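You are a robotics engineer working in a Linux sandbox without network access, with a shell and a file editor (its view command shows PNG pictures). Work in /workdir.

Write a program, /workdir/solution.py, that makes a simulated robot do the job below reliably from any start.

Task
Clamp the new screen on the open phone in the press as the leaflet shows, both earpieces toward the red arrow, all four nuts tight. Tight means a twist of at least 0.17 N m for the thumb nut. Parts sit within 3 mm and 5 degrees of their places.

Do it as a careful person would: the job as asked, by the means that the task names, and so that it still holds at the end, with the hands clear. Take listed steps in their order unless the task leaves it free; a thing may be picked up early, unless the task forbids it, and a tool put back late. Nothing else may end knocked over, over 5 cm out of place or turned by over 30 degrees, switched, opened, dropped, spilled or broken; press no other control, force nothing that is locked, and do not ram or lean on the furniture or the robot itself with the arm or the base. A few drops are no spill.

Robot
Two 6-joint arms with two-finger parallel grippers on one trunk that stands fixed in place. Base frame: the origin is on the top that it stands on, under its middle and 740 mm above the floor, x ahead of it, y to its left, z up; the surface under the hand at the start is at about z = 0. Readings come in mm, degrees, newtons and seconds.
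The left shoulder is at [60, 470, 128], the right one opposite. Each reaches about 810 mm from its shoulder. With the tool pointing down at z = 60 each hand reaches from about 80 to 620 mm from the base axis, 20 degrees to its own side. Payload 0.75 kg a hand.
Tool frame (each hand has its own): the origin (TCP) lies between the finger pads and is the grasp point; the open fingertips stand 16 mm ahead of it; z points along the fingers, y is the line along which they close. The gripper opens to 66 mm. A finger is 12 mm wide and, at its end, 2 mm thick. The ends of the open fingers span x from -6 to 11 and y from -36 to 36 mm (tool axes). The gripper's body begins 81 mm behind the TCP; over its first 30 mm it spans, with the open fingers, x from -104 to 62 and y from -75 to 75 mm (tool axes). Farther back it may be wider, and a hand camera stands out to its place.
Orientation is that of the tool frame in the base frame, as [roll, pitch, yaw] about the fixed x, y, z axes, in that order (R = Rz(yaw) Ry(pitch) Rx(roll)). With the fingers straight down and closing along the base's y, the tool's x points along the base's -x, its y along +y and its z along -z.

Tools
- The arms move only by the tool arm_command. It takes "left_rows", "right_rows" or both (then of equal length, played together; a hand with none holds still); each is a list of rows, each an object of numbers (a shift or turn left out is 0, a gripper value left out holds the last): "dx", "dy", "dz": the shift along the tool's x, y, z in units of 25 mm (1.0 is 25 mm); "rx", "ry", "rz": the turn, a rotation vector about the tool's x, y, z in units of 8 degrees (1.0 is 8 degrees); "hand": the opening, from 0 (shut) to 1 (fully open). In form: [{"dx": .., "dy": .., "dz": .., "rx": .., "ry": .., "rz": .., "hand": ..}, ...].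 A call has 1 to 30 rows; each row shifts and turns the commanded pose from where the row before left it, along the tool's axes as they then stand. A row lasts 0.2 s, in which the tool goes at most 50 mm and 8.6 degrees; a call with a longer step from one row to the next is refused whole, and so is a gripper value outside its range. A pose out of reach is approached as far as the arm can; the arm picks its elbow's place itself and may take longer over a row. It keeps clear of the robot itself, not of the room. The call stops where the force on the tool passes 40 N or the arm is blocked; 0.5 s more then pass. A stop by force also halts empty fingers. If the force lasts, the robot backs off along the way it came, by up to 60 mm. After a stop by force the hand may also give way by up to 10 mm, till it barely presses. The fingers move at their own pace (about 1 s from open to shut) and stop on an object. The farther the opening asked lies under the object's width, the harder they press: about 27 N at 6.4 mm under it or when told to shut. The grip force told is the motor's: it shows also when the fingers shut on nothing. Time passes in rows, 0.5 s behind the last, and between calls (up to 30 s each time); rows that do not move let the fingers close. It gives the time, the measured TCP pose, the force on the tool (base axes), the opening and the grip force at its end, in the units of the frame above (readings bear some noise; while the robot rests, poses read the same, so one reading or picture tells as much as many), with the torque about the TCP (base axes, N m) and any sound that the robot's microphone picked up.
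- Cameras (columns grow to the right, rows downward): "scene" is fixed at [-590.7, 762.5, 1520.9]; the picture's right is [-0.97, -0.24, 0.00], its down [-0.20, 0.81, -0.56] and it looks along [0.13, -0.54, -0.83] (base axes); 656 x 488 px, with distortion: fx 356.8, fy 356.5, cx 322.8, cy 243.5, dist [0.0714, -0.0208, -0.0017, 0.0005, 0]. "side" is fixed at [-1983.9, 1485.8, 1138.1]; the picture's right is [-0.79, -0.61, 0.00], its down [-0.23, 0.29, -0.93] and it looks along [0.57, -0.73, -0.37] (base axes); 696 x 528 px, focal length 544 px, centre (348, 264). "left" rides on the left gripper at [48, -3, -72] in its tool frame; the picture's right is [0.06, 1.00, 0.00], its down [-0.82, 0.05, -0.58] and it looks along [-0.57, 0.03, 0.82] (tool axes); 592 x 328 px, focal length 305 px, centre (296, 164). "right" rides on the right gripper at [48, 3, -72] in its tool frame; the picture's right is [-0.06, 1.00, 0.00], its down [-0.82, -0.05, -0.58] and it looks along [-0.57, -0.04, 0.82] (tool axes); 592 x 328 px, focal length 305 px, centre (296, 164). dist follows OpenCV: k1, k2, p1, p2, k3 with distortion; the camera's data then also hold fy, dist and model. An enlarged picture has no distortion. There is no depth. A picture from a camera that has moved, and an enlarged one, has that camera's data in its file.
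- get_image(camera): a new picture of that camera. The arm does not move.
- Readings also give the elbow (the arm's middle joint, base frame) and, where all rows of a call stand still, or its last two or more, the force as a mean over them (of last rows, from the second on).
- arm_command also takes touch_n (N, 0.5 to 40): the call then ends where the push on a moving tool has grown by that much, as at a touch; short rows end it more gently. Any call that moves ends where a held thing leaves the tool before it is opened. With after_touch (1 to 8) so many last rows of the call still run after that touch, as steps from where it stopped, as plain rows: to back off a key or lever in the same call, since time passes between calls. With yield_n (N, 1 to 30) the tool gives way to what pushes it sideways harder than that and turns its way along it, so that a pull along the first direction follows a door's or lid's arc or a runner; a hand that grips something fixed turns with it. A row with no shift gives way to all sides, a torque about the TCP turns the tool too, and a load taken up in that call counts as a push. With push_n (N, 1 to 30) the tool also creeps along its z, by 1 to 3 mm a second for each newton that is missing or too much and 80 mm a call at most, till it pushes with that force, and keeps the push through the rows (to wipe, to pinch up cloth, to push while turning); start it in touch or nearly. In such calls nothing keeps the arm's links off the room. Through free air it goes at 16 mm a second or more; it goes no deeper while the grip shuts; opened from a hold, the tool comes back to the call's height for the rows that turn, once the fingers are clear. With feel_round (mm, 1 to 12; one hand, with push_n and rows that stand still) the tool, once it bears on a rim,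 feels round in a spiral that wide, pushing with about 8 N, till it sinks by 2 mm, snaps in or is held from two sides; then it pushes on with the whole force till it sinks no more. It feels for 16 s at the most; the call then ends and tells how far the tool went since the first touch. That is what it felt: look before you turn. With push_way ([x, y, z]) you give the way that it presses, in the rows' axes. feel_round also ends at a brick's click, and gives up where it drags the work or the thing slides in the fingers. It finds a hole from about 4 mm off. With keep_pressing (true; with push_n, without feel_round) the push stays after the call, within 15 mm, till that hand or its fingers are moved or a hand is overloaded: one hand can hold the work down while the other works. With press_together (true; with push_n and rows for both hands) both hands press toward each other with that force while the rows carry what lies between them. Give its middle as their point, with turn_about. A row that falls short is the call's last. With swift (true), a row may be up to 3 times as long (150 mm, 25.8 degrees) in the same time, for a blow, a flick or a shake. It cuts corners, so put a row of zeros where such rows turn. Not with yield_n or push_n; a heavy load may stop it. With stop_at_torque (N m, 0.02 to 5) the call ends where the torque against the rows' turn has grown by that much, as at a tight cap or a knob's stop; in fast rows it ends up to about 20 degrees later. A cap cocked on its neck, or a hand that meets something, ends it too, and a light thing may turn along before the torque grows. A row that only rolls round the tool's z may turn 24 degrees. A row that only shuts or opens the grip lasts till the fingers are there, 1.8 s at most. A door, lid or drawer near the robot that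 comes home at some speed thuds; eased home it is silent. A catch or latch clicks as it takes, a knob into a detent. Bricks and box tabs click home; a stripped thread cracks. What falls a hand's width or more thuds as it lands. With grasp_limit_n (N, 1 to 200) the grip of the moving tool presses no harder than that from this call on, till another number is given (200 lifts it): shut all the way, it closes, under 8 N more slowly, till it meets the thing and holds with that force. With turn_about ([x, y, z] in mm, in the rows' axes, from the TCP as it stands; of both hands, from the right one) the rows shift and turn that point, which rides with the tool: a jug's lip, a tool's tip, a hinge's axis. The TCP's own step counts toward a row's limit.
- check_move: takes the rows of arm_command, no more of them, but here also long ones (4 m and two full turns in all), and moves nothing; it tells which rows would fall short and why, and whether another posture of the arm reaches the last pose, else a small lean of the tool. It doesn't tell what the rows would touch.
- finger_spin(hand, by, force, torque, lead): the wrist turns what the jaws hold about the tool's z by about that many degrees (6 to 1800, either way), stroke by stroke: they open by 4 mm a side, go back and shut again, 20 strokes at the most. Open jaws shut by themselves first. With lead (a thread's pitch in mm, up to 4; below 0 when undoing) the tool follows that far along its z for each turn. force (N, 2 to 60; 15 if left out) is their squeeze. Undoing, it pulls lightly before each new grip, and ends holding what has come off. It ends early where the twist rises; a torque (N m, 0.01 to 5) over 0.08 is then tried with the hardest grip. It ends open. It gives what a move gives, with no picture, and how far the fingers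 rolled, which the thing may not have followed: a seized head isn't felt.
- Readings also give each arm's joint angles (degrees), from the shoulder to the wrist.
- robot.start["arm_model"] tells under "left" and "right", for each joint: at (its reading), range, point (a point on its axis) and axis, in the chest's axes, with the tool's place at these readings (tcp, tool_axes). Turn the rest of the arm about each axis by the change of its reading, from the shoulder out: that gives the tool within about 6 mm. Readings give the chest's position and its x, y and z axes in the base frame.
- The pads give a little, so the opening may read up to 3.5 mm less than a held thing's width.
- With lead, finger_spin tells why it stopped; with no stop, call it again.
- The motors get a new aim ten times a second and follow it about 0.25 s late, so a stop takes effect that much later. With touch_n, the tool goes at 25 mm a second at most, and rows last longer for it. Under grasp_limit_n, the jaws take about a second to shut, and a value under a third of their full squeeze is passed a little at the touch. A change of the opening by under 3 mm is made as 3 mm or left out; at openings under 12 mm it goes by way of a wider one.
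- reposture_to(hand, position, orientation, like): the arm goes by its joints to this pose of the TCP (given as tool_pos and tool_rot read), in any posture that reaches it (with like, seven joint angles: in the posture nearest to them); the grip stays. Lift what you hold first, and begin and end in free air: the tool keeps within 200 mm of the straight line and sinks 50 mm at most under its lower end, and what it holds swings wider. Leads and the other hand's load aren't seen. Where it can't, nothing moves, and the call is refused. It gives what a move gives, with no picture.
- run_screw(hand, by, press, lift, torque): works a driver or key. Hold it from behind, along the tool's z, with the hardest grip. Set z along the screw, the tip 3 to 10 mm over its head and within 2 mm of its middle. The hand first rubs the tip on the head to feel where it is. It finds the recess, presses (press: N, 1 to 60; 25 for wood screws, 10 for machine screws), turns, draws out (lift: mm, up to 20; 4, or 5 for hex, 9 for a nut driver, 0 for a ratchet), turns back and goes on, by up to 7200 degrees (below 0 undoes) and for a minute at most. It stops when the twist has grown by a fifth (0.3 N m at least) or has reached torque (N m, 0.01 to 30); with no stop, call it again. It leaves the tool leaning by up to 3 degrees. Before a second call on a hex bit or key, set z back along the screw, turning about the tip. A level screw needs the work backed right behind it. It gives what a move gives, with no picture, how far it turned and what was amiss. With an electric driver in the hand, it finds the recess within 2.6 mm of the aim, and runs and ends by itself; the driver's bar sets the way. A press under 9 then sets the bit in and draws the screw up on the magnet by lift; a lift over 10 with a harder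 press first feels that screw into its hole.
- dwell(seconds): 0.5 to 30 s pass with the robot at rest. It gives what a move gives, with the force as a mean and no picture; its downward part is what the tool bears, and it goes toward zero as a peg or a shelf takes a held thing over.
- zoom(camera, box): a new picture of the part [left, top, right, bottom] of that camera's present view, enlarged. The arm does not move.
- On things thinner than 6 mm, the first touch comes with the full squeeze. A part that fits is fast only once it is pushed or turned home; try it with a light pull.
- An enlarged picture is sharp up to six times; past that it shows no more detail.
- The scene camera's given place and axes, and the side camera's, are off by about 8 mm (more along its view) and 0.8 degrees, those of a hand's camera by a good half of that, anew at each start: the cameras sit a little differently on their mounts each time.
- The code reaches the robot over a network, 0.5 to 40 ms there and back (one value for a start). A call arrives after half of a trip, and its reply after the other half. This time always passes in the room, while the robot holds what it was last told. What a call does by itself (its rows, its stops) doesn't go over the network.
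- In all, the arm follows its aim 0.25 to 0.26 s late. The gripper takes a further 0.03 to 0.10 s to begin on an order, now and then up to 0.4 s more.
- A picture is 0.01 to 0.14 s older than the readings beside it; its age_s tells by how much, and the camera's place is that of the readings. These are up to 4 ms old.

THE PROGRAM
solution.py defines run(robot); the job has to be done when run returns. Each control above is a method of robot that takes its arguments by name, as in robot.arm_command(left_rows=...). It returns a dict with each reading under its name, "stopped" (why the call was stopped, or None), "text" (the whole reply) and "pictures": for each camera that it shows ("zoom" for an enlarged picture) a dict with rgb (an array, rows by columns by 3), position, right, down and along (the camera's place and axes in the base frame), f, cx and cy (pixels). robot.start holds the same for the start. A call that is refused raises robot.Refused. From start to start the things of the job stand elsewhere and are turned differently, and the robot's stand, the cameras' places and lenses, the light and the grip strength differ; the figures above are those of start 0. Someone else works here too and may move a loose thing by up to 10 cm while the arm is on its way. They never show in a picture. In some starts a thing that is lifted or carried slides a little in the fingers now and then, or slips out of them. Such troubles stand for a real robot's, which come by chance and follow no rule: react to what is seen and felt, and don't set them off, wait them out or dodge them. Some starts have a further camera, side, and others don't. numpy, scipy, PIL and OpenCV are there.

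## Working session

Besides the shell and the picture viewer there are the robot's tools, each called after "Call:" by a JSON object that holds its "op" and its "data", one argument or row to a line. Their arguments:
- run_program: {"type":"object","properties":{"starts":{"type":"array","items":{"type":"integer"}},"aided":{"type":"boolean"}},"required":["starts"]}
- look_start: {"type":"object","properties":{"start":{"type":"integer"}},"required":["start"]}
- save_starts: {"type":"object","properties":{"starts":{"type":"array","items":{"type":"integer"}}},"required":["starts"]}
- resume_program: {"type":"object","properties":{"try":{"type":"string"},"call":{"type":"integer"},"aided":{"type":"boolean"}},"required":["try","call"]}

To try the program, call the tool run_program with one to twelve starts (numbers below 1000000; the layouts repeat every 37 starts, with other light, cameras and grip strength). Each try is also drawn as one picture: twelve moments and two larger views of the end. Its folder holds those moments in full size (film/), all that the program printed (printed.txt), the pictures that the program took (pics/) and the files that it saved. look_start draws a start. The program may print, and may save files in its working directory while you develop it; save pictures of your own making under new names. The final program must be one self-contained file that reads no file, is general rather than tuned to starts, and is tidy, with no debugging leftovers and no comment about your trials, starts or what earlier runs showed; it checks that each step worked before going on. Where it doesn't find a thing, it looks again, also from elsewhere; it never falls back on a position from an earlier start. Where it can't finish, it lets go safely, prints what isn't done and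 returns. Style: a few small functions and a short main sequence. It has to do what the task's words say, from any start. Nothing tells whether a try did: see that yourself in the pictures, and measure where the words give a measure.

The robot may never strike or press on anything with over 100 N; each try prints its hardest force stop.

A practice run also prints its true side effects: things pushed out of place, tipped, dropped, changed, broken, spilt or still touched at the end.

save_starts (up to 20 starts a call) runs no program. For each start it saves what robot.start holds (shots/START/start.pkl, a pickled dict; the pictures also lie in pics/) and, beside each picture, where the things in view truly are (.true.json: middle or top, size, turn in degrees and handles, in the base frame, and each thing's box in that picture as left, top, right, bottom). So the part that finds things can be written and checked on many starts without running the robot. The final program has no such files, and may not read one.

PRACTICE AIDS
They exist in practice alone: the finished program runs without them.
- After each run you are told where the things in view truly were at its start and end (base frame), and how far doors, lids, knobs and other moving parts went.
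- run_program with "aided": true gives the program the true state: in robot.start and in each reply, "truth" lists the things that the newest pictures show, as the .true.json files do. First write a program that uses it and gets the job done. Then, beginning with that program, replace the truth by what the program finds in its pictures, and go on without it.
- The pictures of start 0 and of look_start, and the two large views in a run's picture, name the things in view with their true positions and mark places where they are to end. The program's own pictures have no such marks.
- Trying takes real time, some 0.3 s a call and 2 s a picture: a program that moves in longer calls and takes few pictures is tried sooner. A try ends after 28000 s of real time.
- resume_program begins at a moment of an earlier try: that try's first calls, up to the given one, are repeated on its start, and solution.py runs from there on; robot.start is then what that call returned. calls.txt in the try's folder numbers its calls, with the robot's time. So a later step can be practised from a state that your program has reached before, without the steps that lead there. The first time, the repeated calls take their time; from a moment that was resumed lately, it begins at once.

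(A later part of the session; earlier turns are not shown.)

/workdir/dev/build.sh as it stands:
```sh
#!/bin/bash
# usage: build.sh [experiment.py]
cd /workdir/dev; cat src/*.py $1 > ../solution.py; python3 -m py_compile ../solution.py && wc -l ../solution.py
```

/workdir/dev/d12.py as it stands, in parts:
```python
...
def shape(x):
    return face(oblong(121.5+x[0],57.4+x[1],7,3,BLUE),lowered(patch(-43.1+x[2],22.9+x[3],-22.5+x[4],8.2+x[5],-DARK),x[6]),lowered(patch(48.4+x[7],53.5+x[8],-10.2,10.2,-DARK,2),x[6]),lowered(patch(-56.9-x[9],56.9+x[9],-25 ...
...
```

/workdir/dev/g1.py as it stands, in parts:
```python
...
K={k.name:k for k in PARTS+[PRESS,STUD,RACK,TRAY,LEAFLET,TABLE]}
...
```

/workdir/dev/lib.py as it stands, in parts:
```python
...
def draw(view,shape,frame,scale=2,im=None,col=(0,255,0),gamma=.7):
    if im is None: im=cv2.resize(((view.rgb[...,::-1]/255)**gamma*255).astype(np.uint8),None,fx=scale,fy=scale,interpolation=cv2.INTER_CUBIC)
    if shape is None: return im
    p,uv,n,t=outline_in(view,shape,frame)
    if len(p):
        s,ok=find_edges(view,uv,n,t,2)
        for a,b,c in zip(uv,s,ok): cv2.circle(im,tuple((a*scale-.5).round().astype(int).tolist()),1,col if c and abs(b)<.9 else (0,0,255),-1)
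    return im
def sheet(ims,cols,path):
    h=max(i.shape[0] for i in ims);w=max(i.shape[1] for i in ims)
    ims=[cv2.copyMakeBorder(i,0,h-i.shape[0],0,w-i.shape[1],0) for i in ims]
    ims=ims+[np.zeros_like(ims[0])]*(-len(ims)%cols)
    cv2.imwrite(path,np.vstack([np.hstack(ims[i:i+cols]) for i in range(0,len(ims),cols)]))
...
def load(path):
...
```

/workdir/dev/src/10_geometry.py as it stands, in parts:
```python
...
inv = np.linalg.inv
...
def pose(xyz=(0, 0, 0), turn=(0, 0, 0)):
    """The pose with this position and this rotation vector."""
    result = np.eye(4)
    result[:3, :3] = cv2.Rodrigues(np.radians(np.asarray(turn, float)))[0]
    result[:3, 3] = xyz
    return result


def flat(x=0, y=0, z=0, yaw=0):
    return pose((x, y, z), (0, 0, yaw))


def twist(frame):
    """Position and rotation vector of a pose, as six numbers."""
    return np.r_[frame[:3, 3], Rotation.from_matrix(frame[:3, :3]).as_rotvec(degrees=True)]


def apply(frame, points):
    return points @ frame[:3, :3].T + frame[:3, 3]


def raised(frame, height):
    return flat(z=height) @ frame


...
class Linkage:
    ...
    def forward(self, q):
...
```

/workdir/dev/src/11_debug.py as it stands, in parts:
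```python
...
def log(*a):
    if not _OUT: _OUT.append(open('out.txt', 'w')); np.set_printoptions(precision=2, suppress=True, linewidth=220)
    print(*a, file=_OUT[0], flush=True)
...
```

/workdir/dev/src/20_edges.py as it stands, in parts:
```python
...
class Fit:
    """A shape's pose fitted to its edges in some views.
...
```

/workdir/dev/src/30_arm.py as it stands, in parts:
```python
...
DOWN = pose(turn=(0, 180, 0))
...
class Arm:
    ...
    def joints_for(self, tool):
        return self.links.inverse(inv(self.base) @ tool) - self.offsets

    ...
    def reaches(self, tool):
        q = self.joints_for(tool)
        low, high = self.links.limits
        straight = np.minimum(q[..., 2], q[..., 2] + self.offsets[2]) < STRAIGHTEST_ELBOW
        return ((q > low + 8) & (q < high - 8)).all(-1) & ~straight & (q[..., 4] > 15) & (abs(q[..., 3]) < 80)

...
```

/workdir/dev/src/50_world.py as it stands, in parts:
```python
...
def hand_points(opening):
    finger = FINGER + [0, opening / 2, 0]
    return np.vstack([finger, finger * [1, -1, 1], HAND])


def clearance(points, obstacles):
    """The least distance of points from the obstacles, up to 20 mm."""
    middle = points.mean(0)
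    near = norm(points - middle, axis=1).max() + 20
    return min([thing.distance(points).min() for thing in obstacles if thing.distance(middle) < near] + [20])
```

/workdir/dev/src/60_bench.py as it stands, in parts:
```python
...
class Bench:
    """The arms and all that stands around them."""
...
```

```bash
cd /workdir/runs; grep -B2 -E "TROUBLE.*(no longer|not where)" 019*/out.txt | grep -v "^--" | cut -c1-200 | head -70
```

```text
019_start0/out.txt-  grip [ -0.  -1.  -6.  -0.  -0. -90.] 22.0 [ 37.  10. 115.  -4.  55.  39.] [ 75.  35.  73.  -3.  71. -14.]
019_start0/out.txt-  refit guide pin [-0.3  0.2 -0.2  0.3  0.3 -0. ] z 48.9 lean 0 0.6 0.27 63
019_start0/out.txt:TROUBLE the guide pin is no longer where it was 241.4
019_start0/out.txt-  grip [  0.  -0.   6.   0.  -0. 105.] 37.0 [ 18.   3. 135.  43.  18. -70.] [76. 26. 80. -3. 74.  2.]
019_start0/out.txt-  refit thumb nut [ 0.2 -0.1 -0.6 -0.3  0.6 -0.3] z 26.1 lean 32 0.36 0.07 44
019_start0/out.txt:TROUBLE the thumb nut is no longer where it was 1111.2
019_start0/out.txt-  refit thumb nut [ 12.1   3.7 -14.7 178.9  -8.3  -0.8] z 12.9 lean 179 0.18 0.18 16
019_start0/out.txt-  refit thumb nut [   8.     4.     0.    35.6  -60.1 -105.7] z 27.6 lean 59 0.56 0.56 36
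019_start0/out.txt:TROUBLE the thumb nut is not where it was 1199.3
019_start0/out.txt-  refit thumb nut [   4.7   -7.1  -22.  -177.1  -14.3   -2.6] z 5.3 lean 177 0.62 0.62 53
019_start0/out.txt-  refit thumb nut [  6.2 -13.5  -2.7  51.4  23.7  31.8] z 24.6 lean 56 0.48 0.48 31
019_start0/out.txt:TROUBLE the thumb nut is not where it was 1289.3
019_start0/out.txt-  refit thumb nut [   2.9  -13.3  -16.7 -177.9    1.    -1.6] z 10.4 lean 178 0.19 0.19 17
019_start0/out.txt-  refit thumb nut [  8.2 -13.7  -2.2  51.7  22.8  30.2] z 25.0 lean 56 0.5 0.5 32
019_start0/out.txt:TROUBLE the thumb nut is not where it was 1378.0
019_start0/out.txt-  refit thumb nut [ 0.4  1.   0.2  0.1 -0.4  0.8] z 28.2 lean 0 0.09 0.09 6
019_start0/out.txt-  refit thumb nut [ 10.2   1.  -12.2  -1.4  -1.   -1.3] z 15.7 lean 2 0.87 0.87 47
019_start0/out.txt:TROUBLE the thumb nut is not where it was 1469.1
019_start13/out.txt-  grip [ 1.  0. -6.  0. -0.  0.] 22.0 [ 30.  35.  75.   0.  70. -60.] [ 47.  29.  84.  -0.  66. -12.]
019_start13/out.txt-  refit guide pin [-0.7 -0.3  2.  -0.2  0.2 -0. ] z 47.4 lean 0 0.63 0.38 67
019_start13/out.txt:TROUBLE the guide pin is no longer where it was 186.6
019_start13/out.txt-  grip [  2.  -0.  10.  25.  -0. 178.] 66 [-44.  14. 113. -13.  44.  54.] [-58.  50.  47.  -6.  70.  31.]
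019_start13/out.txt-  refit phone [ 1.   0.1  1.   1.2 -1.2 -0.1] z 24.0 lean 1 0.57 0.25 252
019_start13/out.txt:TROUBLE the phone is no longer where it was 802.9
019_start13/out.txt-  grip [  2.  -0.  10.  25.  -0. 178.] 66 [-44.  14. 113. -13.  44.  54.] [-58.  50.  47.  -6.  70.  31.]
019_start13/out.txt-  refit phone [ 1.   0.2  1.4  1.7 -0.8 -0.1] z 24.3 lean 2 0.61 0.2 270
019_start13/out.txt:TROUBLE the phone is no longer where it was 888.0
019_start13/out.txt-  grip [  2.  -0.  10.  25.  -0. 178.] 66 [-43.  15. 112. -14.  44.  54.] [-58.  50.  47.  -6.  70.  31.]
019_start13/out.txt-  refit phone [ 0.7  0.1  0.5  1.1 -1.1 -0.1] z 23.5 lean 1 0.6 0.36 266
019_start13/out.txt:TROUBLE the phone is no longer where it was 1350.2
019_start14/out.txt-  refit thumb nut [  5.2   1.6 -13.8 178.6   0.7  -0.7] z 14.4 lean 179 0.11 0.11 10
019_start14/out.txt-  refit thumb nut [ 0.7  7.1 -1.5 45.2 -3.2  4. ] z 26.6 lean 45 0.44 0.44 28
019_start14/out.txt:TROUBLE the thumb nut is not where it was 1417.0
019_start14/out.txt-  refit thumb nut [-2.3 -0.1 -1.2  0.3 -0.5 -2.7] z 25.9 lean 1 0.54 0.54 28
019_start14/out.txt-  refit thumb nut [-2.9 -0.6 -1.3  7.5 -3.1 -1.7] z 25.9 lean 8 0.6 0.6 34
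019_start14/out.txt:TROUBLE the thumb nut is not where it was 1645.9
019_start14/out.txt-  grip [   0.    0.    8.   -0.   -0. -105.] 32.0 [-74.  20. 104.  -5.  60. -54.] [-64.  27.  78.  -2.  78.  10.]
019_start14/out.txt-  refit thumb nut [-0.   0.4  0.2 -0.2 -0.2 -2.3] z 14.2 lean 2 0.55 0.48 70
019_start14/out.txt:TROUBLE the thumb nut is no longer where it was 1874.0
019_start14/out.txt-  grip [ -0.   0.   6.  -0.  -0. -75.] 32.0 [-75.  20. 103.  -4.  60. -55.] [-64.  27.  78.  -2.  78.  10.]
019_start14/out.txt-  refit thumb nut [ 0.1 -0.1 -0.7  0.2 -0.4 -1.2] z 14.0 lean 2 0.59 0.53 75
019_start14/out.txt:TROUBLE the thumb nut is no longer where it was 2056.2
019_start14/out.txt-  grip [ -0.   0.  11.  -0.  -0. -75.] 37.0 [-76.  19. 104.  -2.  60. -56.] [-64.  27.  77.  -2.  78.  10.]
019_start14/out.txt-  refit thumb nut [-0.3  0.6  0.6  0.2  0.7 -0.6] z 14.9 lean 1 0.56 0.55 72
019_start14/out.txt:TROUBLE the thumb nut is no longer where it was 2236.9
019_start19/out.txt-  grip [-0. -0.  6.  0. -0. 75.] 37.0 [ 57.  -2. 137.  -2.  44.  -6.] [55. 24. 83. -3. 71. 11.]
019_start19/out.txt-  refit thumb nut [ 0.   0.  -0.  -0.  -0.  -0.5] z 13.7 lean 0 0.5 0.0 64
019_start19/out.txt:TROUBLE the thumb nut is no longer where it was 967.6
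```

```bash
cd /workdir/runs; awk '/DONE bed/{f=1} f' 019_start13/out.txt | grep -vE "candidate|sink|hover" | cut -c1-210 | head -70; cat ../dev/g1.py ../dev/g3.py; ls -la 019_start1[349]/ | head -40
```

```text
DONE bed 515.2
PICK phone left 515.2
  refit phone [ 0.  -0.9 -0.1  0.1 -0.2  0.2] z 22.6 lean 0 0.97 0.97 260
  sits phone [221.8  39.  -11.4  -0.    0.1   1. ]
  grip [  2.  -0.  10.  25.  -0. 178.] 66 [-44.  14. 114. -13.  43.  53.] [-58.  50.  47.  -6.  70.  31.]
  refit phone [-0.1  0.  -0.  -0.1  0.2 -0. ] z 22.6 lean 0 0.93 0.89 413
  shut 57.3 [ 0.32 -0.19  0.57] 33.1
  hold [-0.2  0.2  0.1 -0.   0.1 -0. ] 0.89 142 opening 57.3
  hold [-0.   0.   0.1  0.1 -0.  -0. ] 0.89 142 opening 57.3
  gate 44.4 True [ 1.17 -0.2  37.26]
  hold [ 0.4 -0.  -0.3 -0.5 -6.6  0.1] 0.95 150 opening 57.3
  gate 24.0 True [-0.08 -0.36 19.65]
  hold [-0.  -0.   0.  -0.3 -0.   0. ] 0.94 148 opening 57.3
TROUBLE the left hand does not get to its place 583.3
  hold [-0.   0.  -0.4  0.8  0.  -0.1] 0.93 146 opening 57.3
STOCK [('hone', 331, 161, 19, 0), ('reen', 410, 158, 18, 1), (' bar', 373, -356, 7, 0), (' bar', 292, -270, 5, 0), ('late', 151, -82, 5, 1), (' nut', 348, -190, 7, 0), (' nut', 289, -398, 8, 0), (' nut', 176, -
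PICK phone left 668.8
  refit phone [-0.4 -0.8 -0.7 -0.4  0.5 -0. ] z 22.6 lean 0 0.97 0.97 261
  sits phone [221.   37.3 -11.4  -0.2   0.1   1. ]
  grip [  2.  -0.  10.  25.  -0. 178.] 66 [-44.  14. 113. -13.  43.  53.] [-58.  50.  47.  -6.  70.  31.]
  refit phone [ 0.6  0.1  0.5  0.8 -0.8 -0.1] z 23.1 lean 1 0.66 0.46 287
  shut 57.3 [1.18 1.06 0.14] 32.7
STOP stopped in row 1 (left hand): the force on the tool passed its limit at 40 N (the readings [368.18 -57.16  98.52] 700.0
TROUBLE the left arm was stopped on its way 700.7
  hold [ 1.1  0.2  3.2 -0.1 -0.2 -0. ] 0.93 154 opening 57.3
STOCK [('reen', 409, 158, 18, 0), ('pad', 489, 158, 19, 1), (' bar', 292, -270, 5, 0), (' bar', 372, -356, 7, 0), ('late', 151, -81, 4, 0), (' nut', 289, -399, 7, 0), (' nut', 176, -46, 17, 0), (' nut', 348, -1
PICK phone left 783.7
  refit phone [ 0.2 -0.8  0.5  0.3  0.3  0. ] z 23.0 lean 0 0.96 0.96 260
  sits phone [220.5  35.7 -11.   -0.1   0.2   0.7]
  grip [  2.  -0.  10.  25.  -0. 178.] 66 [-44.  14. 113. -13.  44.  54.] [-58.  50.  47.  -6.  70.  31.]
  refit phone [ 1.   0.1  1.   1.2 -1.2 -0.1] z 24.0 lean 1 0.57 0.25 252
TROUBLE the phone is no longer where it was 802.9
STOCK [('hone', 333, 161, 19, 0), ('reen', 409, 159, 18, 0), ('pad', 487, 158, 20, 0), (' bar', 291, -270, 5, 0), (' bar', 372, -356, 6, 1), ('late', 151, -81, 4, 1), (' nut', 347, -190, 8, 0), (' nut', 289, -3
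PICK phone left 873.7
  refit phone [-0.8 -1.6  0.1 -0.4  0.   0. ] z 22.9 lean 0 0.97 0.97 261
  sits phone [220.5  35.3 -11.1  -0.1   0.1   0.6]
  grip [  2.  -0.  10.  25.  -0. 178.] 66 [-44.  14. 113. -13.  44.  54.] [-58.  50.  47.  -6.  70.  31.]
  refit phone [ 1.   0.2  1.4  1.7 -0.8 -0.1] z 24.3 lean 2 0.61 0.2 270
TROUBLE the phone is no longer where it was 888.0
STOCK [('hone', 333, 160, 18, 0), ('reen', 409, 158, 18, 0), (' bar', 373, -357, 6, 1), (' bar', 291, -270, 6, 0), ('late', 150, -81, 4, 1), (' nut', 289, -399, 8, 0), (' nut', 347, -190, 8, 0), (' nut', 421, -
PICK phone left 959.2
  refit phone [-0.3 -0.6  0.1  0.1  0.2  0.2] z 22.5 lean 0 0.97 0.97 261
  sits phone [220.6  35.9 -11.5  -0.    0.1   0.7]
  grip [  2.  -0.  10.  25.  -0. 178.] 66 [-44.  14. 113. -13.  44.  53.] [-58.  50.  47.  -6.  70.  31.]
  refit phone [ 0.   0.  -0.   0.3 -0.  -0. ] z 22.5 lean 0 0.85 0.69 380
  shut 57.3 [ 1.55  1.27 -0.1 ] 32.9
STOP stopped in row 1 (left hand): the force on the tool passed its limit at 40 N (the readings [368.29 -57.37  97.85] 992.8
TROUBLE the left arm was stopped on its way 993.5
  hold [ 0.2  0.2  0.1  0.1 -0.1 -0.1] 0.92 147 opening 57.3
STOCK [('hone', 334, 160, 19, 0), ('reen', 409, 158, 17, 0), ('pad', 488, 158, 19, 1), (' bar', 372, -357, 6, 1), (' bar', 291, -270, 5, 1), ('late', 152, -81, 5, 1), (' nut', 288, -399, 8, 0), (' nut', 177, -4
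PICK phone left 1078.9
  refit phone [-0.7 -1.1 -0.   0.  -0.3  0.2] z 22.7 lean 0 0.97 0.97 262
  sits phone [220.4  34.3 -11.3  -0.1   0.2   0.6]
  grip [  2.  -0.  10.  25.  -0. 178.] 66 [-44.  15. 113. -13.  44.  54.] [-58.  50.  47.  -6.  70.  31.]
  refit phone [ 0.2  0.1  0.1  0.4 -0.2 -0.1] z 22.9 lean 0 0.84 0.63 366
  shut 57.3 [0.81 0.72 0.52] 32.5
  hold [ 0.1  0.1  0.3 -0.1 -0.2 -0. ] 0.92 148 opening 57.3
  hold [-0.   0.   0.1  0.  -0.  -0. ] 0.88 143 opening 57.3
  gate 44.4 True [ 0.41 -0.59 37.67]
  hold [ 0.6  0.  -0.4 -0.6 -9.6  0.1] 0.96 150 opening 57.3
  gate 24.0 True [-0.62 -0.76 21.22]
  hold [ 0.1 -0.1 -0.  -0.3  0.  -0. ] 0.94 148 opening 57.3
TROUBLE the phone does not go into its place 1129.7
  hold [ 0.4  0.   2.6  0.5  0.4 -0.1] 0.91 150 opening 57.3
STOCK [('hone', 336, 159, 20, 1), ('reen', 410, 159, 19, 0), (' bar', 374, -357, 6, 1), (' bar', 292, -270, 6, 1), ('late', 152, -81, 6, 1), (' nut', 176, -45, 17, 0), (' nut', 289, -399, 8, 0), (' nut', 348, -
PICK phone left 1214.9
  refit phone [-0.4 -0.6 -1.1 -0.7  0.9  0.1] z 22.7 lean 0 0.96 0.96 250
  sits phone [219.4  32.9 -11.3   0.1   0.2   0.6]
  grip [  2.  -0.  10.  25.  -0. 178.] 66 [-44.  15. 112. -13.  44.  54.] [-58.  50.  47.  -6.  70.  31.]
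  refit phone [ 0.1  0.  -0.1  0.1 -0.3 -0. ] z 22.5 lean 0 0.82 0.72 351
from lib import *
K={k.name:k for k in PARTS+[PRESS,STUD,RACK,TRAY,LEAFLET,TABLE]}
def show(run,kind,sel,path='/tmp/a.png',cols=3,scale=1,gamma=.7):
    D,A,un=load(f'../runs/{run}/log.pkl');R=[d for d in D['data'] if d[0] in('refit','hold') and (kind is None or d[1]==kind)];ims=[]
    print(len(R),[(i,d[0][0]) for i,d in enumerate(R)][:60])
    for i in sel:
        if i>=len(R):break
        d=R[i];v=un(d[5][-1]);s=scale*520/v.rgb.shape[1];im=draw(v,K[d[1]].shape,d[3],s,gamma=gamma)
        ims.append(cv2.putText(im,'%d %s %s %.2f'%(i,d[0],d[1][-5:],d[7]),(4,16),0,.55,(255,0,255),2))
    sheet(ims,cols,path)
if __name__=='__main__': show(sys.argv[1],None if sys.argv[2]=='-' else sys.argv[2],eval(sys.argv[3]),cols=int(sys.argv[4]) if len(sys.argv)>4 else 3,scale=float(sys.argv[5]) if len(sys.argv)>5 else 1)
from g1 import *
ims=[]
for run in sys.argv[2:]:
    D,A,un=load(f'../runs/{run}/log.pkl');R=[d for d in D['data'] if d[0] in('refit','hold') and d[1]==sys.argv[1]]
    k=[i for i,d in enumerate(R) if d[0]=='hold'];n=[i for i in k if i+1<len(R) and R[i+1][0]=='refit'][0]
    for d in R[n-1:n+2]:
        v=un(d[5][-1]);s=520/v.rgb.shape[1];im=draw(v,K[d[1]].shape,d[3],s)
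        ims.append(cv2.putText(im,'%s %s %.2f'%(run,d[0],d[7]),(4,16),0,.55,(255,0,255),2))
sheet(ims,3,'/tmp/a.png')
019_start13/:
total 109952
drwxr-xr-x  4 agent agent      4096 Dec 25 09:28 .
drwxr-xr-x 74 agent agent      4096 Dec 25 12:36 ..
-rw-r--r--  1 agent agent     27808 Jan  1  1970 calls.txt
drwxr-xr-x  2 agent agent      4096 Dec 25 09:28 film
-rw-r--r--  1 agent agent   1013011 Jan  1  1970 film.png
-rw-r--r--  1 agent agent 111394562 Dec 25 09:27 log.pkl
-rw-r--r--  1 agent agent     36695 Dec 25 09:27 out.txt
drwxr-xr-x  2 agent agent     16384 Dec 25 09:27 pics
-rw-r--r--  1 agent agent       129 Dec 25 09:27 printed.txt
-rw-r--r--  1 agent agent     76832 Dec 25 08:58 solution.py

019_start14/:
total 176060
drwxr-xr-x  4 agent agent      4096 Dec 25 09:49 .
drwxr-xr-x 74 agent agent      4096 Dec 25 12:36 ..
-rw-r--r--  1 agent agent     48862 Jan  1  1970 calls.txt
drwxr-xr-x  2 agent agent      4096 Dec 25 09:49 film
-rw-r--r--  1 agent agent    949457 Jan  1  1970 film.png
-rw-r--r--  1 agent agent 179104391 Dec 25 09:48 log.pkl
-rw-r--r--  1 agent agent     60897 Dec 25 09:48 out.txt
drwxr-xr-x  2 agent agent     20480 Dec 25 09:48 pics
-rw-r--r--  1 agent agent        86 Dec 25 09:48 printed.txt
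-rw-r--r--  1 agent agent     76832 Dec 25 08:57 solution.py

019_start19/:
total 105028
drwxr-xr-x  4 agent agent      4096 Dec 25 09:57 .
drwxr-xr-x 74 agent agent      4096 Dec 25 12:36 ..
-rw-r--r--  1 agent agent     50552 Jan  1  1970 calls.txt
drwxr-xr-x  2 agent agent      4096 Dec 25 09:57 film
-rw-r--r--  1 agent agent   1066997 Jan  1  1970 film.png
-rw-r--r--  1 agent agent 106230420 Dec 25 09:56 log.pkl
-rw-r--r--  1 agent agent     70258 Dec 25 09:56 out.txt
drwxr-xr-x  2 agent agent     20480 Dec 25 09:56 pics
-rw-r--r--  1 agent agent         0 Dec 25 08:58 printed.txt
-rw-r--r--  1 agent agent     76832 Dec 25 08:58 solution.py
```

```bash
cd /workdir/runs; python3 - <<'E'
import glob,re
for d in sorted(glob.glob('019*')):
    cur=None;out=[]
    for l in open(d+'/out.txt'):
        if l.startswith(('PICK','ASIDE')): cur=[l.split()[0][0]+l.split()[1][:5]+l.split()[-2][0] if l[0]=='P' else 'A'+l.split()[1][:5]];out.append(cur)
        if cur is None: continue
        if l.startswith('  grip'):
            v=[list(map(float,x.split())) for x in re.findall(r'\[([^\]]*)\]',l)]
            cur.append('p%d'%(v[0][3]**2+v[0][4]**2)**.5+(' q%d'%v[2][2] if len(v)>2 else ''))
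        if l.startswith('  gate'): cur.append('g' if 'True' in l else 'X')
        if l.startswith('  hold'):
            v=list(map(float,re.findall(r'\[([^\]]*)\]',l)[0].split()))
            if abs(v[4])>3: cur.append('v%d'%v[4])
        if l.startswith('TROUBLE'): cur.append('T')
        if l.startswith('DONE'): cur.append('ok')
    print(d,' | '.join(' '.join(c) for c in out)[:1500]);print()
E
```

```text
019_start0 Pguider p0 q106 g ok | Pguider p0 q73 T | Pguider p0 q73 v-7 g ok | Pguider p0 q70 g ok | Pguider p0 q109 g ok | Pbedl p0 q55 g g ok | Pphonel p0 q54 g g ok | Pscreel p0 q54 g v-6 g g v6 g g X g g ok | Ppadl p0 q53 g g ok | Ppressr p0 q90 g g T | Ppressr | Pclampr p0 q99 g ok | Pclampr p0 q79 g g g ok | Pthumbr p0 q101 g ok | Pthumbr p0 q80 T | Pthumbr T | Pthumbr T | Pthumbr T | Pthumbr T | Pthumbr p0 q80 g ok | Pthumbr | Athumb p9 | Pthumbr p0 q73 g ok | Athumb p45 v-4 | Pthumbr | Athumb p163 T T T

019_start1 Pguider p0 q54 T g T | Pguider p0 q54 T g | Pguider p0 q54 T g | Pguider p0 q54 T g | Pguider p0 q54 T g T | Pguider p0 q54 T g

019_start11 Pguider p0 q108 g ok | Pguider p0 q75 g ok | Pguider p0 q72 g ok | Pguider p0 q111 g ok | Pbedl p0 q57 g g ok | Pphonel p0 q56 g v7 g g g ok | Pscreel p0 q56 g X g v-5 g g v6 g g g ok | Ppadl p0 q55 g g g g ok | Ppressr p0 q92 g g ok | Pclampr p0 q101 g ok | Pclampr p32 q64 T | Athumb p0 T T T T T T | Pclampr p32 q64 T

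019_start13 Pguider p0 q84 T | Pguider p0 q84 g ok | Pguider p0 q90 g ok | Pguider p0 q48 g ok | Pguider p0 q37 g ok | Pbedl p16 q42 g g ok | Pphonel p25 q47 g v-6 g T | Pphonel p25 q47 T | Pphonel p25 q47 T | Pphonel p25 q47 T | Pphonel p25 q47 T | Pphonel p25 q47 g v-9 g T | Pphonel p25 q47 T | Pphonel p25 q47 T

019_start14 Pguider p0 q94 g ok | Pguider p0 q53 v5 v6 g ok | Pguider p0 q97 g ok | Pguider p0 q48 v-6 v-4 g ok | Pbedl p0 q74 g g ok | Pphonel p0 q74 g g ok | Pscreel p0 q73 g g ok | Ppadl p0 q73 g g ok | Ppressr p0 q76 g g ok | Pclampl p0 q83 g v3 g g g g g X g T | Pclampl p0 q83 g v5 g v3 g g v4 g g X g T | Pclampl p0 q83 g v5 g g v4 g v5 g ok | Pclampr p0 q86 T | Pclampr p0 q84 v-4 v-11 v-5 g g ok | Pthumbr T | Pthumbr p0 q63 g T | Pthumbr | Pthumbl T | Pthumbr p0 q88 g ok | Pthumbl p0 q78 T | Pthumbl p0 q78 T | Pthumbl p0 q78 T | Pthumbl p0 q78 T | Pthumbl p0 q77 T

019_start15 

019_start16 Pguider p0 q95 g ok | Pguider p0 q54 g ok | Pguider p0 q98 g ok | Pguider p0 q50 g ok | Pbedl p0 q76 g g ok | Pphonel p0 q75 g g ok | Pscreel p0 q75 g g ok | Ppadl p0 q74 g g ok | Ppressr p0 q76 g g T | Ppressr | Pclampr p0 q87 g ok T T | Pclampl p0 q84 g ok | Pthumbl p0 q60 g ok | Pthumbr p0 q64 g ok | Pthumbr p0 q55 g ok | Athumb p8 | Pthumbr p0 q82 g ok T | Pthumbl T | Pthumbl T | Pthumbl T | Pthumbl T | Pthumbl T | Pthumbl T | Pthumbl T

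019_start19 Pguider p0 q84 g ok | Pguider p0 q90 g ok | Pguider p0 q47 g ok | Pguider p0 q36 g ok | Pbedl p16 q47 g g ok | Pphonel p25 q52 g g ok | Pscreel p25 q52 g g ok | Ppadl p25 q51 g g ok | Ppressr p0 q68 g g T | Ppressr | Pclampr p0 q78 g ok | Pclampr p0 q53 g ok | Pthumbr p0 q69 g ok | Pthumbr p0 q83 T | Pthumbr p0 q83 g ok | Pthumbr p0 q60 g ok | Athumb p9 | Pthumbr p0 q39 g ok

019_start2 Pguider p0 q82 g ok | Pguider p0 q88 v3 v9 g ok | Pguider p0 q44 v-9 g ok | Pguider T | Pguider p0 q32 v7 v10 g ok | Pbedl p16 q47 g g ok | Pphonel p25 q51 g X g v-6 g g v10 g g g ok | Pscreel p25 q50 g X g g ok | Ppadl p25 q50 g g ok | Ppressr p0 q65 g g T | Ppressr | Pclampr p0 q76 g v-4 g g g g g g g T v-6 | Pclampr p0 q76 g v-8 g v-3 g g g v-4 g v-4 g v-3 v-11 X T | Pclampr p0 q76 g g g g g g X g T | Pclampr p0 q76 g g g g g g g g T | Pclampr p0 q76 g g g g g g g g T | Pclampr p0 q76 g g g g g g g g T | Pclampr p0 q76 g g g g g g g g T | Pclampr p0 q76 g g g g g g g g T v-5

019_start5 

019_start7 

019_start9 
```

```bash
cd /workdir/dev; python3 - <<'E'
from g1 import *
ims=[]
for run,kind in (('019_start14','thumb nut'),('019_start19','thumb nut'),('019_start0','guide pin'),('019_start13','guide pin'),('019_start13','phone')):
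    D,A,un=load(f'../runs/{run}/log.pkl');R=[d for d in D['data'] if d[0]=='refit' and d[1]==kind and len(d[5])==2]
    n=0
    for d in R:
        V=[un(p) for p in d[5]]
        f=Fit(K[kind].shape,d[3],V,[.01]*6,[2],False)
        if (f.worst<.5 or f.merit<.56) and n<1+(run=='019_start14'):
            n+=1
            for v in V:
                s=400/v.rgb.shape[1];im=draw(v,K[kind].shape,d[3],s);ims.append(cv2.putText(im,'%s %.2f'%(run[4:],d[7]),(4,16),0,.55,(255,0,255),2))
sheet(ims,4,'/tmp/a.png')
E
```

```text
(no output)
```

View /tmp/a.png

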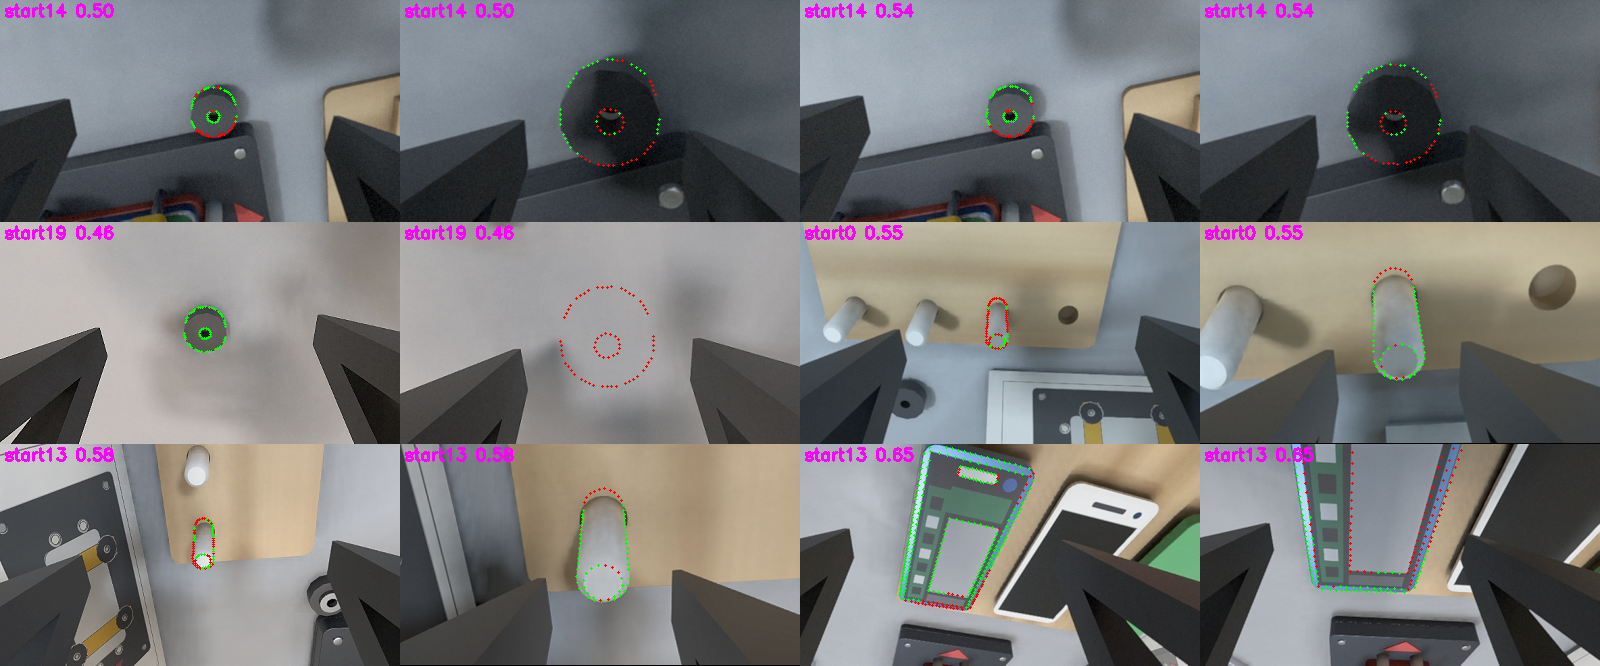

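```bash
cd /workdir/runs; awk '/PICK screen/{f=1} /DONE screen/{f=0} f' 019_start0/out.txt | cut -c1-150 | head -90; echo; awk '/PICK screen/{f=1} /DONE screen/{f=0} f' 019_start11/out.txt | grep -E "gate|hold|sits|refit" | cut -c1-150 | head -50
```

```text
PICK screen left 566.8
  refit screen [ 0.4 -0.4 -0.3 -0.1 -0.2 -0.1] z 17.1 lean 0 0.94 0.94 203
  sits screen [220.2 -40.  -19.9  -0.1  -0.1  -0. ]
  grip [ -1.   0.  13.   0.  -0. 180.] 66 [-58.  13. 113.   2.  53.  33.] [-74.  45.  54.   2.  81.  17.]
  refit screen [-0.   0.1 -0.1  0.3  0.1 -0.1] z 16.9 lean 0 0.94 0.94 347
   hover [-0.21  0.2  -1.25] lag [-0.12  0.22 -0.04  0.25  0.06 -0.37] bias [ 0.01 -0.25 -0.14 -0.18  0.05 -0.1 ]
   hover [-0.5  -0.33  0.67] lag [-0.04 -0.1  -0.01 -0.13  0.07 -0.06] bias [-0.11 -0.04 -0.18  0.05  0.1  -0.43]
   sink 0.0 [-0.78  0.13  0.14] [2.2, -2.9, 6.8]
  shut 57.0 [ 1.   -0.62 -0.35] 27.3
  hold [-0.5  0.1  0.3  0.   0.  -0.1] 0.98 137 opening 57.0
   hover [ 0.33 -0.24  0.74] lag [ 0.01 -0.01 -0.13  0.05  0.05  0.18] bias [-0.11 -0.08 -0.13  0.05  0.08 -0.43]
   sink 3.9 [ 0.2  -0.31  0.72] [0.5, -6.1, 6.5]
   sink 0.0 [-0.01 -0.51  0.64] [1.5, -4.9, 6.4]
  hold [ 0. -0.  0. -0. -0.  0.] 0.99 138 opening 57.0
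  gate 36.4 True [ 0.79  0.14 29.96]
   sink 12.6 [-1.04  0.07 -0.18] [1.2, -2.4, 6.1]
   sink 6.3 [-0.76  0.57 -2.2 ] [0.8, -7.0, 7.9]
   sink 0.0 [-0.47 -0.61  1.56] [-1.1, 2.5, 4.5]
  hold [ 0.5 -0.  -0.5 -0.5 -6.3 -0. ] 0.99 133 opening 57.0
  gate 16.0 True [ 0.18 -0.53  8.92]
  hold [-0.1 -0.   0.  -0.1  0.1 -0. ] 0.93 127 opening 57.0
   hover [ 0.82 -0.24  0.42] lag [ 0.01  0.2  -0.46  0.17  0.23  0.4 ] bias [-0.11 -0.01 -0.29  0.05  0.22 -0.43]
   hover [0.03 0.39 0.38] lag [ 0.17 -0.26  0.42 -0.41 -0.21 -0.06] bias [-0.1   0.16 -0.7   0.2   0.43 -0.07]
   sink 4.1 [-0.04  0.14  1.63] [1.2, -7.2, 5.4]
   sink 0.0 [-0.13 -0.05  3.18] [2.6, -9.6, 5.8]
  hold [ 0.2  0.  -0.   0.1 -0.1 -0. ] 1.0 136 opening 57.0
  gate 36.4 True [ 2.21  0.03 26.  ]
   sink 10.0 [-0.19 -0.94  6.43] [5.0, -20.4, 6.1]
   sink 5.0 [-0.69 -0.24  2.56] [4.4, -16.0, 6.3]
   sink 0.0 [-0.68 -0.24  3.38] [7.2, -28.4, 9.9]
  hold [-0.4  0.  -0.   0.3  6.9 -0. ] 1.0 140 opening 57.0
  gate 16.0 True [ 2.01 -0.77  7.87]
  hold [-0.3  0.   0.   0.1  0.1  0. ] 0.99 139 opening 57.0
   hover [-0.18  0.49 -4.27] lag [ 0.12  0.46 -0.03 -0.32  0.06 -0.04] bias [-0.1  -0.7  -0.08  0.2   0.01 -0.07]
   hover [ 0.19 -0.21 -0.45] lag [-0.07  0.33 -0.52  0.22  0.41 -0.17] bias [ 0.01 -0.28 -0.11 -0.09  0.07 -0.11]
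   sink 4.5 [-0.15 -0.78 -1.28] [1.9, -6.1, 5.2]
   sink 0.0 [-0.18  0.42 -1.06] [0.3, -3.8, 7.1]
  hold [ 0.1 -0.  -0.   0.  -0.   0. ] 0.99 138 opening 57.0
  gate 36.4 True [-0.66 -1.02 32.36]
   sink 16.0 [-0.29  0.22 -0.83] [-0.2, -5.1, 7.6]
   sink 10.7 [-0.2   0.22 -2.45] [-0.4, -5.5, 9.9]
   sink 5.3 [-0.22  0.61 -5.88] [2.2, -11.7, 15.5]
  hold [ 0.1 -0.1 -1.  -1.8  0.5 -0.2] 1.0 132 opening 57.0
  gate 16.0 False [-0.58 -1.07 23.36]
  hold [-0.1 -0.1 -0.  -0.3  0.   0. ] 0.98 131 opening 57.0
   hover [ 0.4  -0.12 -0.14] lag [ 0.01  0.17 -0.29  0.06  0.21  0.19] bias [ 0.01 -0.05 -0.35 -0.09  0.29 -0.11]
   sink 4.3 [ 0.18 -0.14 -0.22] [1.0, -4.8, 6.0]
   sink 0.0 [-0.34 -0.04  0.06] [0.3, -5.8, 6.6]
  hold [-0.  -0.  -0.  -0.1  0.  -0. ] 0.99 133 opening 57.0
  gate 36.4 True [-0.11  0.5  31.14]
   sink 13.4 [-0.15 -0.13 -0.21] [1.5, -5.3, 6.2]
   sink 6.7 [-0.48 -0.12 -0.63] [1.1, -5.0, 6.2]
   sink 0.0 [-0.6  -0.31 -0.14] [1.0, -4.6, 6.0]
  hold [ 0.1  0.  -0.  -0.  -0.  -0. ] 1.0 133 opening 57.0
  gate 16.0 True [ 0.48  0.12 11.36]
   sink 6.7 [-0.72 -0.4   0.03] [1.5, -5.8, 5.7]
   sink 0.0 [-1.06  1.   -4.34] [3.6, -16.6, 15.6]
  refit screen [-0.2  0.5 -2.2  0.3 -0.8 -0.1] z 37.5 lean 0 0.96 0.96 140
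  sits screen [-1.5  0.2  0.5 -0.  -0.2 -0. ]

  refit screen [ 0.   0.1 -0.1 -0.1 -0.2 -0.1] z 17.2 lean 0 0.96 0.96 205
  sits screen [218.4 -42.3 -19.8   0.   -0.2  -0.6]
  refit screen [-0.   0.1 -0.   0.2  0.1 -0. ] z 17.1 lean 0 0.97 0.96 356
  hold [-0.1  0.1  0.2  0.   0.2  0. ] 0.95 133 opening 57.0
  hold [ 0.   0.   0.   0.1 -0.  -0. ] 0.97 136 opening 57.0
  gate 36.4 True [-0.98 -0.85 32.48]
  hold [ 0.2 -0.1 -1.1 -1.9  0.3 -0.2] 0.96 132 opening 57.0
  gate 16.0 False [ 0.03 -1.04 23.43]
  hold [-0.2 -0.1 -0.  -0.5  0.2  0. ] 0.94 133 opening 57.0
  hold [ 0.1 -0.  -0.  -0.  -0.  -0. ] 0.96 133 opening 57.0
  gate 36.4 True [ 0.3  -0.94 31.2 ]
  hold [ 0.5 -0.  -0.5 -0.1 -5.5  0.2] 0.98 136 opening 57.0
  gate 16.0 True [ 0.06 -0.83 11.15]
  hold [-0.2  0.  -0.  -0.1  0.2 -0. ] 0.96 128 opening 57.0
  hold [ 0.2  0.   0.1  0.1 -0.2 -0. ] 0.98 131 opening 57.0
  gate 36.4 True [ 1.86 -0.94 28.01]
  hold [-0.4 -0.   0.  -0.6  6.3 -0.3] 1.0 134 opening 57.0
  gate 16.0 True [ 2.34 -0.63  6.57]
  hold [ 0.  -0.   0.  -0.1  0.  -0. ] 0.99 132 opening 57.0
  hold [-0.3  0.  -0.  -0.   0.1  0. ] 0.95 128 opening 57.0
  gate 36.4 True [ 0.38  0.21 32.18]
  hold [ 0.2 -0.  -0.  -0.  -0.1  0. ] 1.0 137 opening 57.0
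  gate 16.0 True [ 0.86  0.6  10.88]
  refit screen [-0.3  0.6 -2.   0.4 -1.  -0.1] z 37.2 lean 0 0.92 0.92 133
  sits screen [-1.8  0.6  0.2  0.1 -0.4 -0.2]
```

```bash
cd /workdir/runs; grep -hE "SHORT|REFUSED" 019*/out.txt | cut -c1-520 | head -8; cat > ../dev/x6.py <<'E'

def run(robot):
    b=Bench(robot);arm=b.arms[0];sh=arm.links.shoulder
    def ask(tools):
        frames=[arm.links.forward(arm.aim)]+list(tools)
        rows=[dict(zip(('dx','dy','dz','rx','ry','rz'),(twist(inv(a)@c)/[25,25,25,8,8,8]).tolist())) for a,c in zip(frames,frames[1:])]
        return robot.check_move(right_rows=rows)
    n=0;R=[]
    for r,pitch,yaw in itertools.product((115,135,155,180),(0,-16,16,-32,32,-45,45),range(-180,180,45)):
        tool=flat(sh[0]+r*np.cos(.35),sh[1]+r*np.sin(.35),16,20+yaw)@DOWN@pose(turn=(0,pitch,0))
        if not arm.reaches(tool): continue
        qs=np.linspace(arm.q,arm.joints_for(raised(tool,60)),5)[1:]
        t0=time.time();rep=ask(list(arm.links.forward(qs))+[tool])
        hand=apply(tool,hand_points(30))
        log(r,pitch,yaw,arm.joints_for(tool).round(),'clear %.0f'%clearance(hand,b.fixtures[4:6]),'%.1fs'%(time.time()-t0),rep['text'][:420].replace('\n',' | '),{k:v for k,v in rep.items() if k!='text'} if n==0 else '');n+=1
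E
cd ../dev; ./build.sh x6.py
```

```text
SHORT right hand out of reach, approached as far as the arm can: row 4 (row 4: the arm would meet the robot's body; short by 13.0 mm and 0.0 degrees) | right joints allow a turn about the tool's z of: [200.0, -140.0]
SHORT right hand out of reach, approached as far as the arm can: row 3 (row 3: the arm would meet the robot's body; short by 11.0 mm and 0.0 degrees) | right joints allow a turn about the tool's z of: [0.0, -140.0]
1568 ../solution.py
```

Call:
{"op": "run_program", "data": {
  "starts": [11],
  "aided": true
}}

```text
start 11: the program ran to its end; ended at 7 s after 167 calls; force stops 0; side effects: none; picture: runs/026_start11/film.png
truly, at the start (base frame, mm): press bed middle [258.0, 274.0, 18.0], turned 0.0 degrees; open phone middle [180.0, 164.0, 18.0], turned -90.0 degrees; new screen middle [260.0, 162.0, 15.0], turned -91.0 degrees; press pad middle [336.0, 164.0, 18.0], turned -90.0 degrees; pressure plate middle [187.0, -199.0, 4.0], turned -171.0 degrees; guide pin middle [348.0, -224.0, 26.0], turned 90.0 degrees; guide pin middle [348.0, -262.0, 26.0], turned 90.0 degrees; guide pin middle [348.0, -300.0, 26.0], turned 90.0 degrees; guide pin middle [348.0, -338.0, 26.0], turned 90.0 degrees; clamp bar middle [240.0, -324.0, 5.0], turned -26.0 degrees; clamp bar middle [186.0, -425.0, 5.0], turned 0.0 degrees; thumb nut middle [386.0, -296.0, 7.0], turned -143.0 degrees; thumb nut middle [309.0, -443.0, 7.0], turned -123.0 degrees; thumb nut middle [48.0, -171.0, 7.0], turned 63.0 degrees; leaflet middle [487.0, -56.0, 133.0], turned -90.0 degrees
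truly, at the end (base frame, mm): press bed middle [258.0, 274.0, 18.0], turned 0.0 degrees; open phone middle [180.0, 164.0, 18.0], turned -90.0 degrees; new screen middle [260.0, 162.0, 15.0], turned -91.0 degrees; press pad middle [336.0, 164.0, 18.0], turned -90.0 degrees; pressure plate middle [187.0, -199.0, 4.0], turned -171.0 degrees; guide pin middle [348.0, -224.0, 26.0], turned 90.0 degrees; guide pin middle [348.0, -262.0, 26.0], turned 90.0 degrees; guide pin middle [348.0, -300.0, 26.0], turned 90.0 degrees; guide pin middle [348.0, -338.0, 26.0], turned 90.0 degrees; clamp bar middle [240.0, -324.0, 5.0], turned -26.0 degrees; clamp bar middle [186.0, -425.0, 5.0], turned 0.0 degrees; thumb nut middle [386.0, -296.0, 7.0], turned -143.0 degrees; thumb nut middle [309.0, -443.0, 7.0], turned -123.0 degrees; thumb nut middle [48.0, -171.0, 7.0], turned 63.0 degrees; leaflet middle [487.0, -56.0, 133.0], turned -90.0 degrees
```

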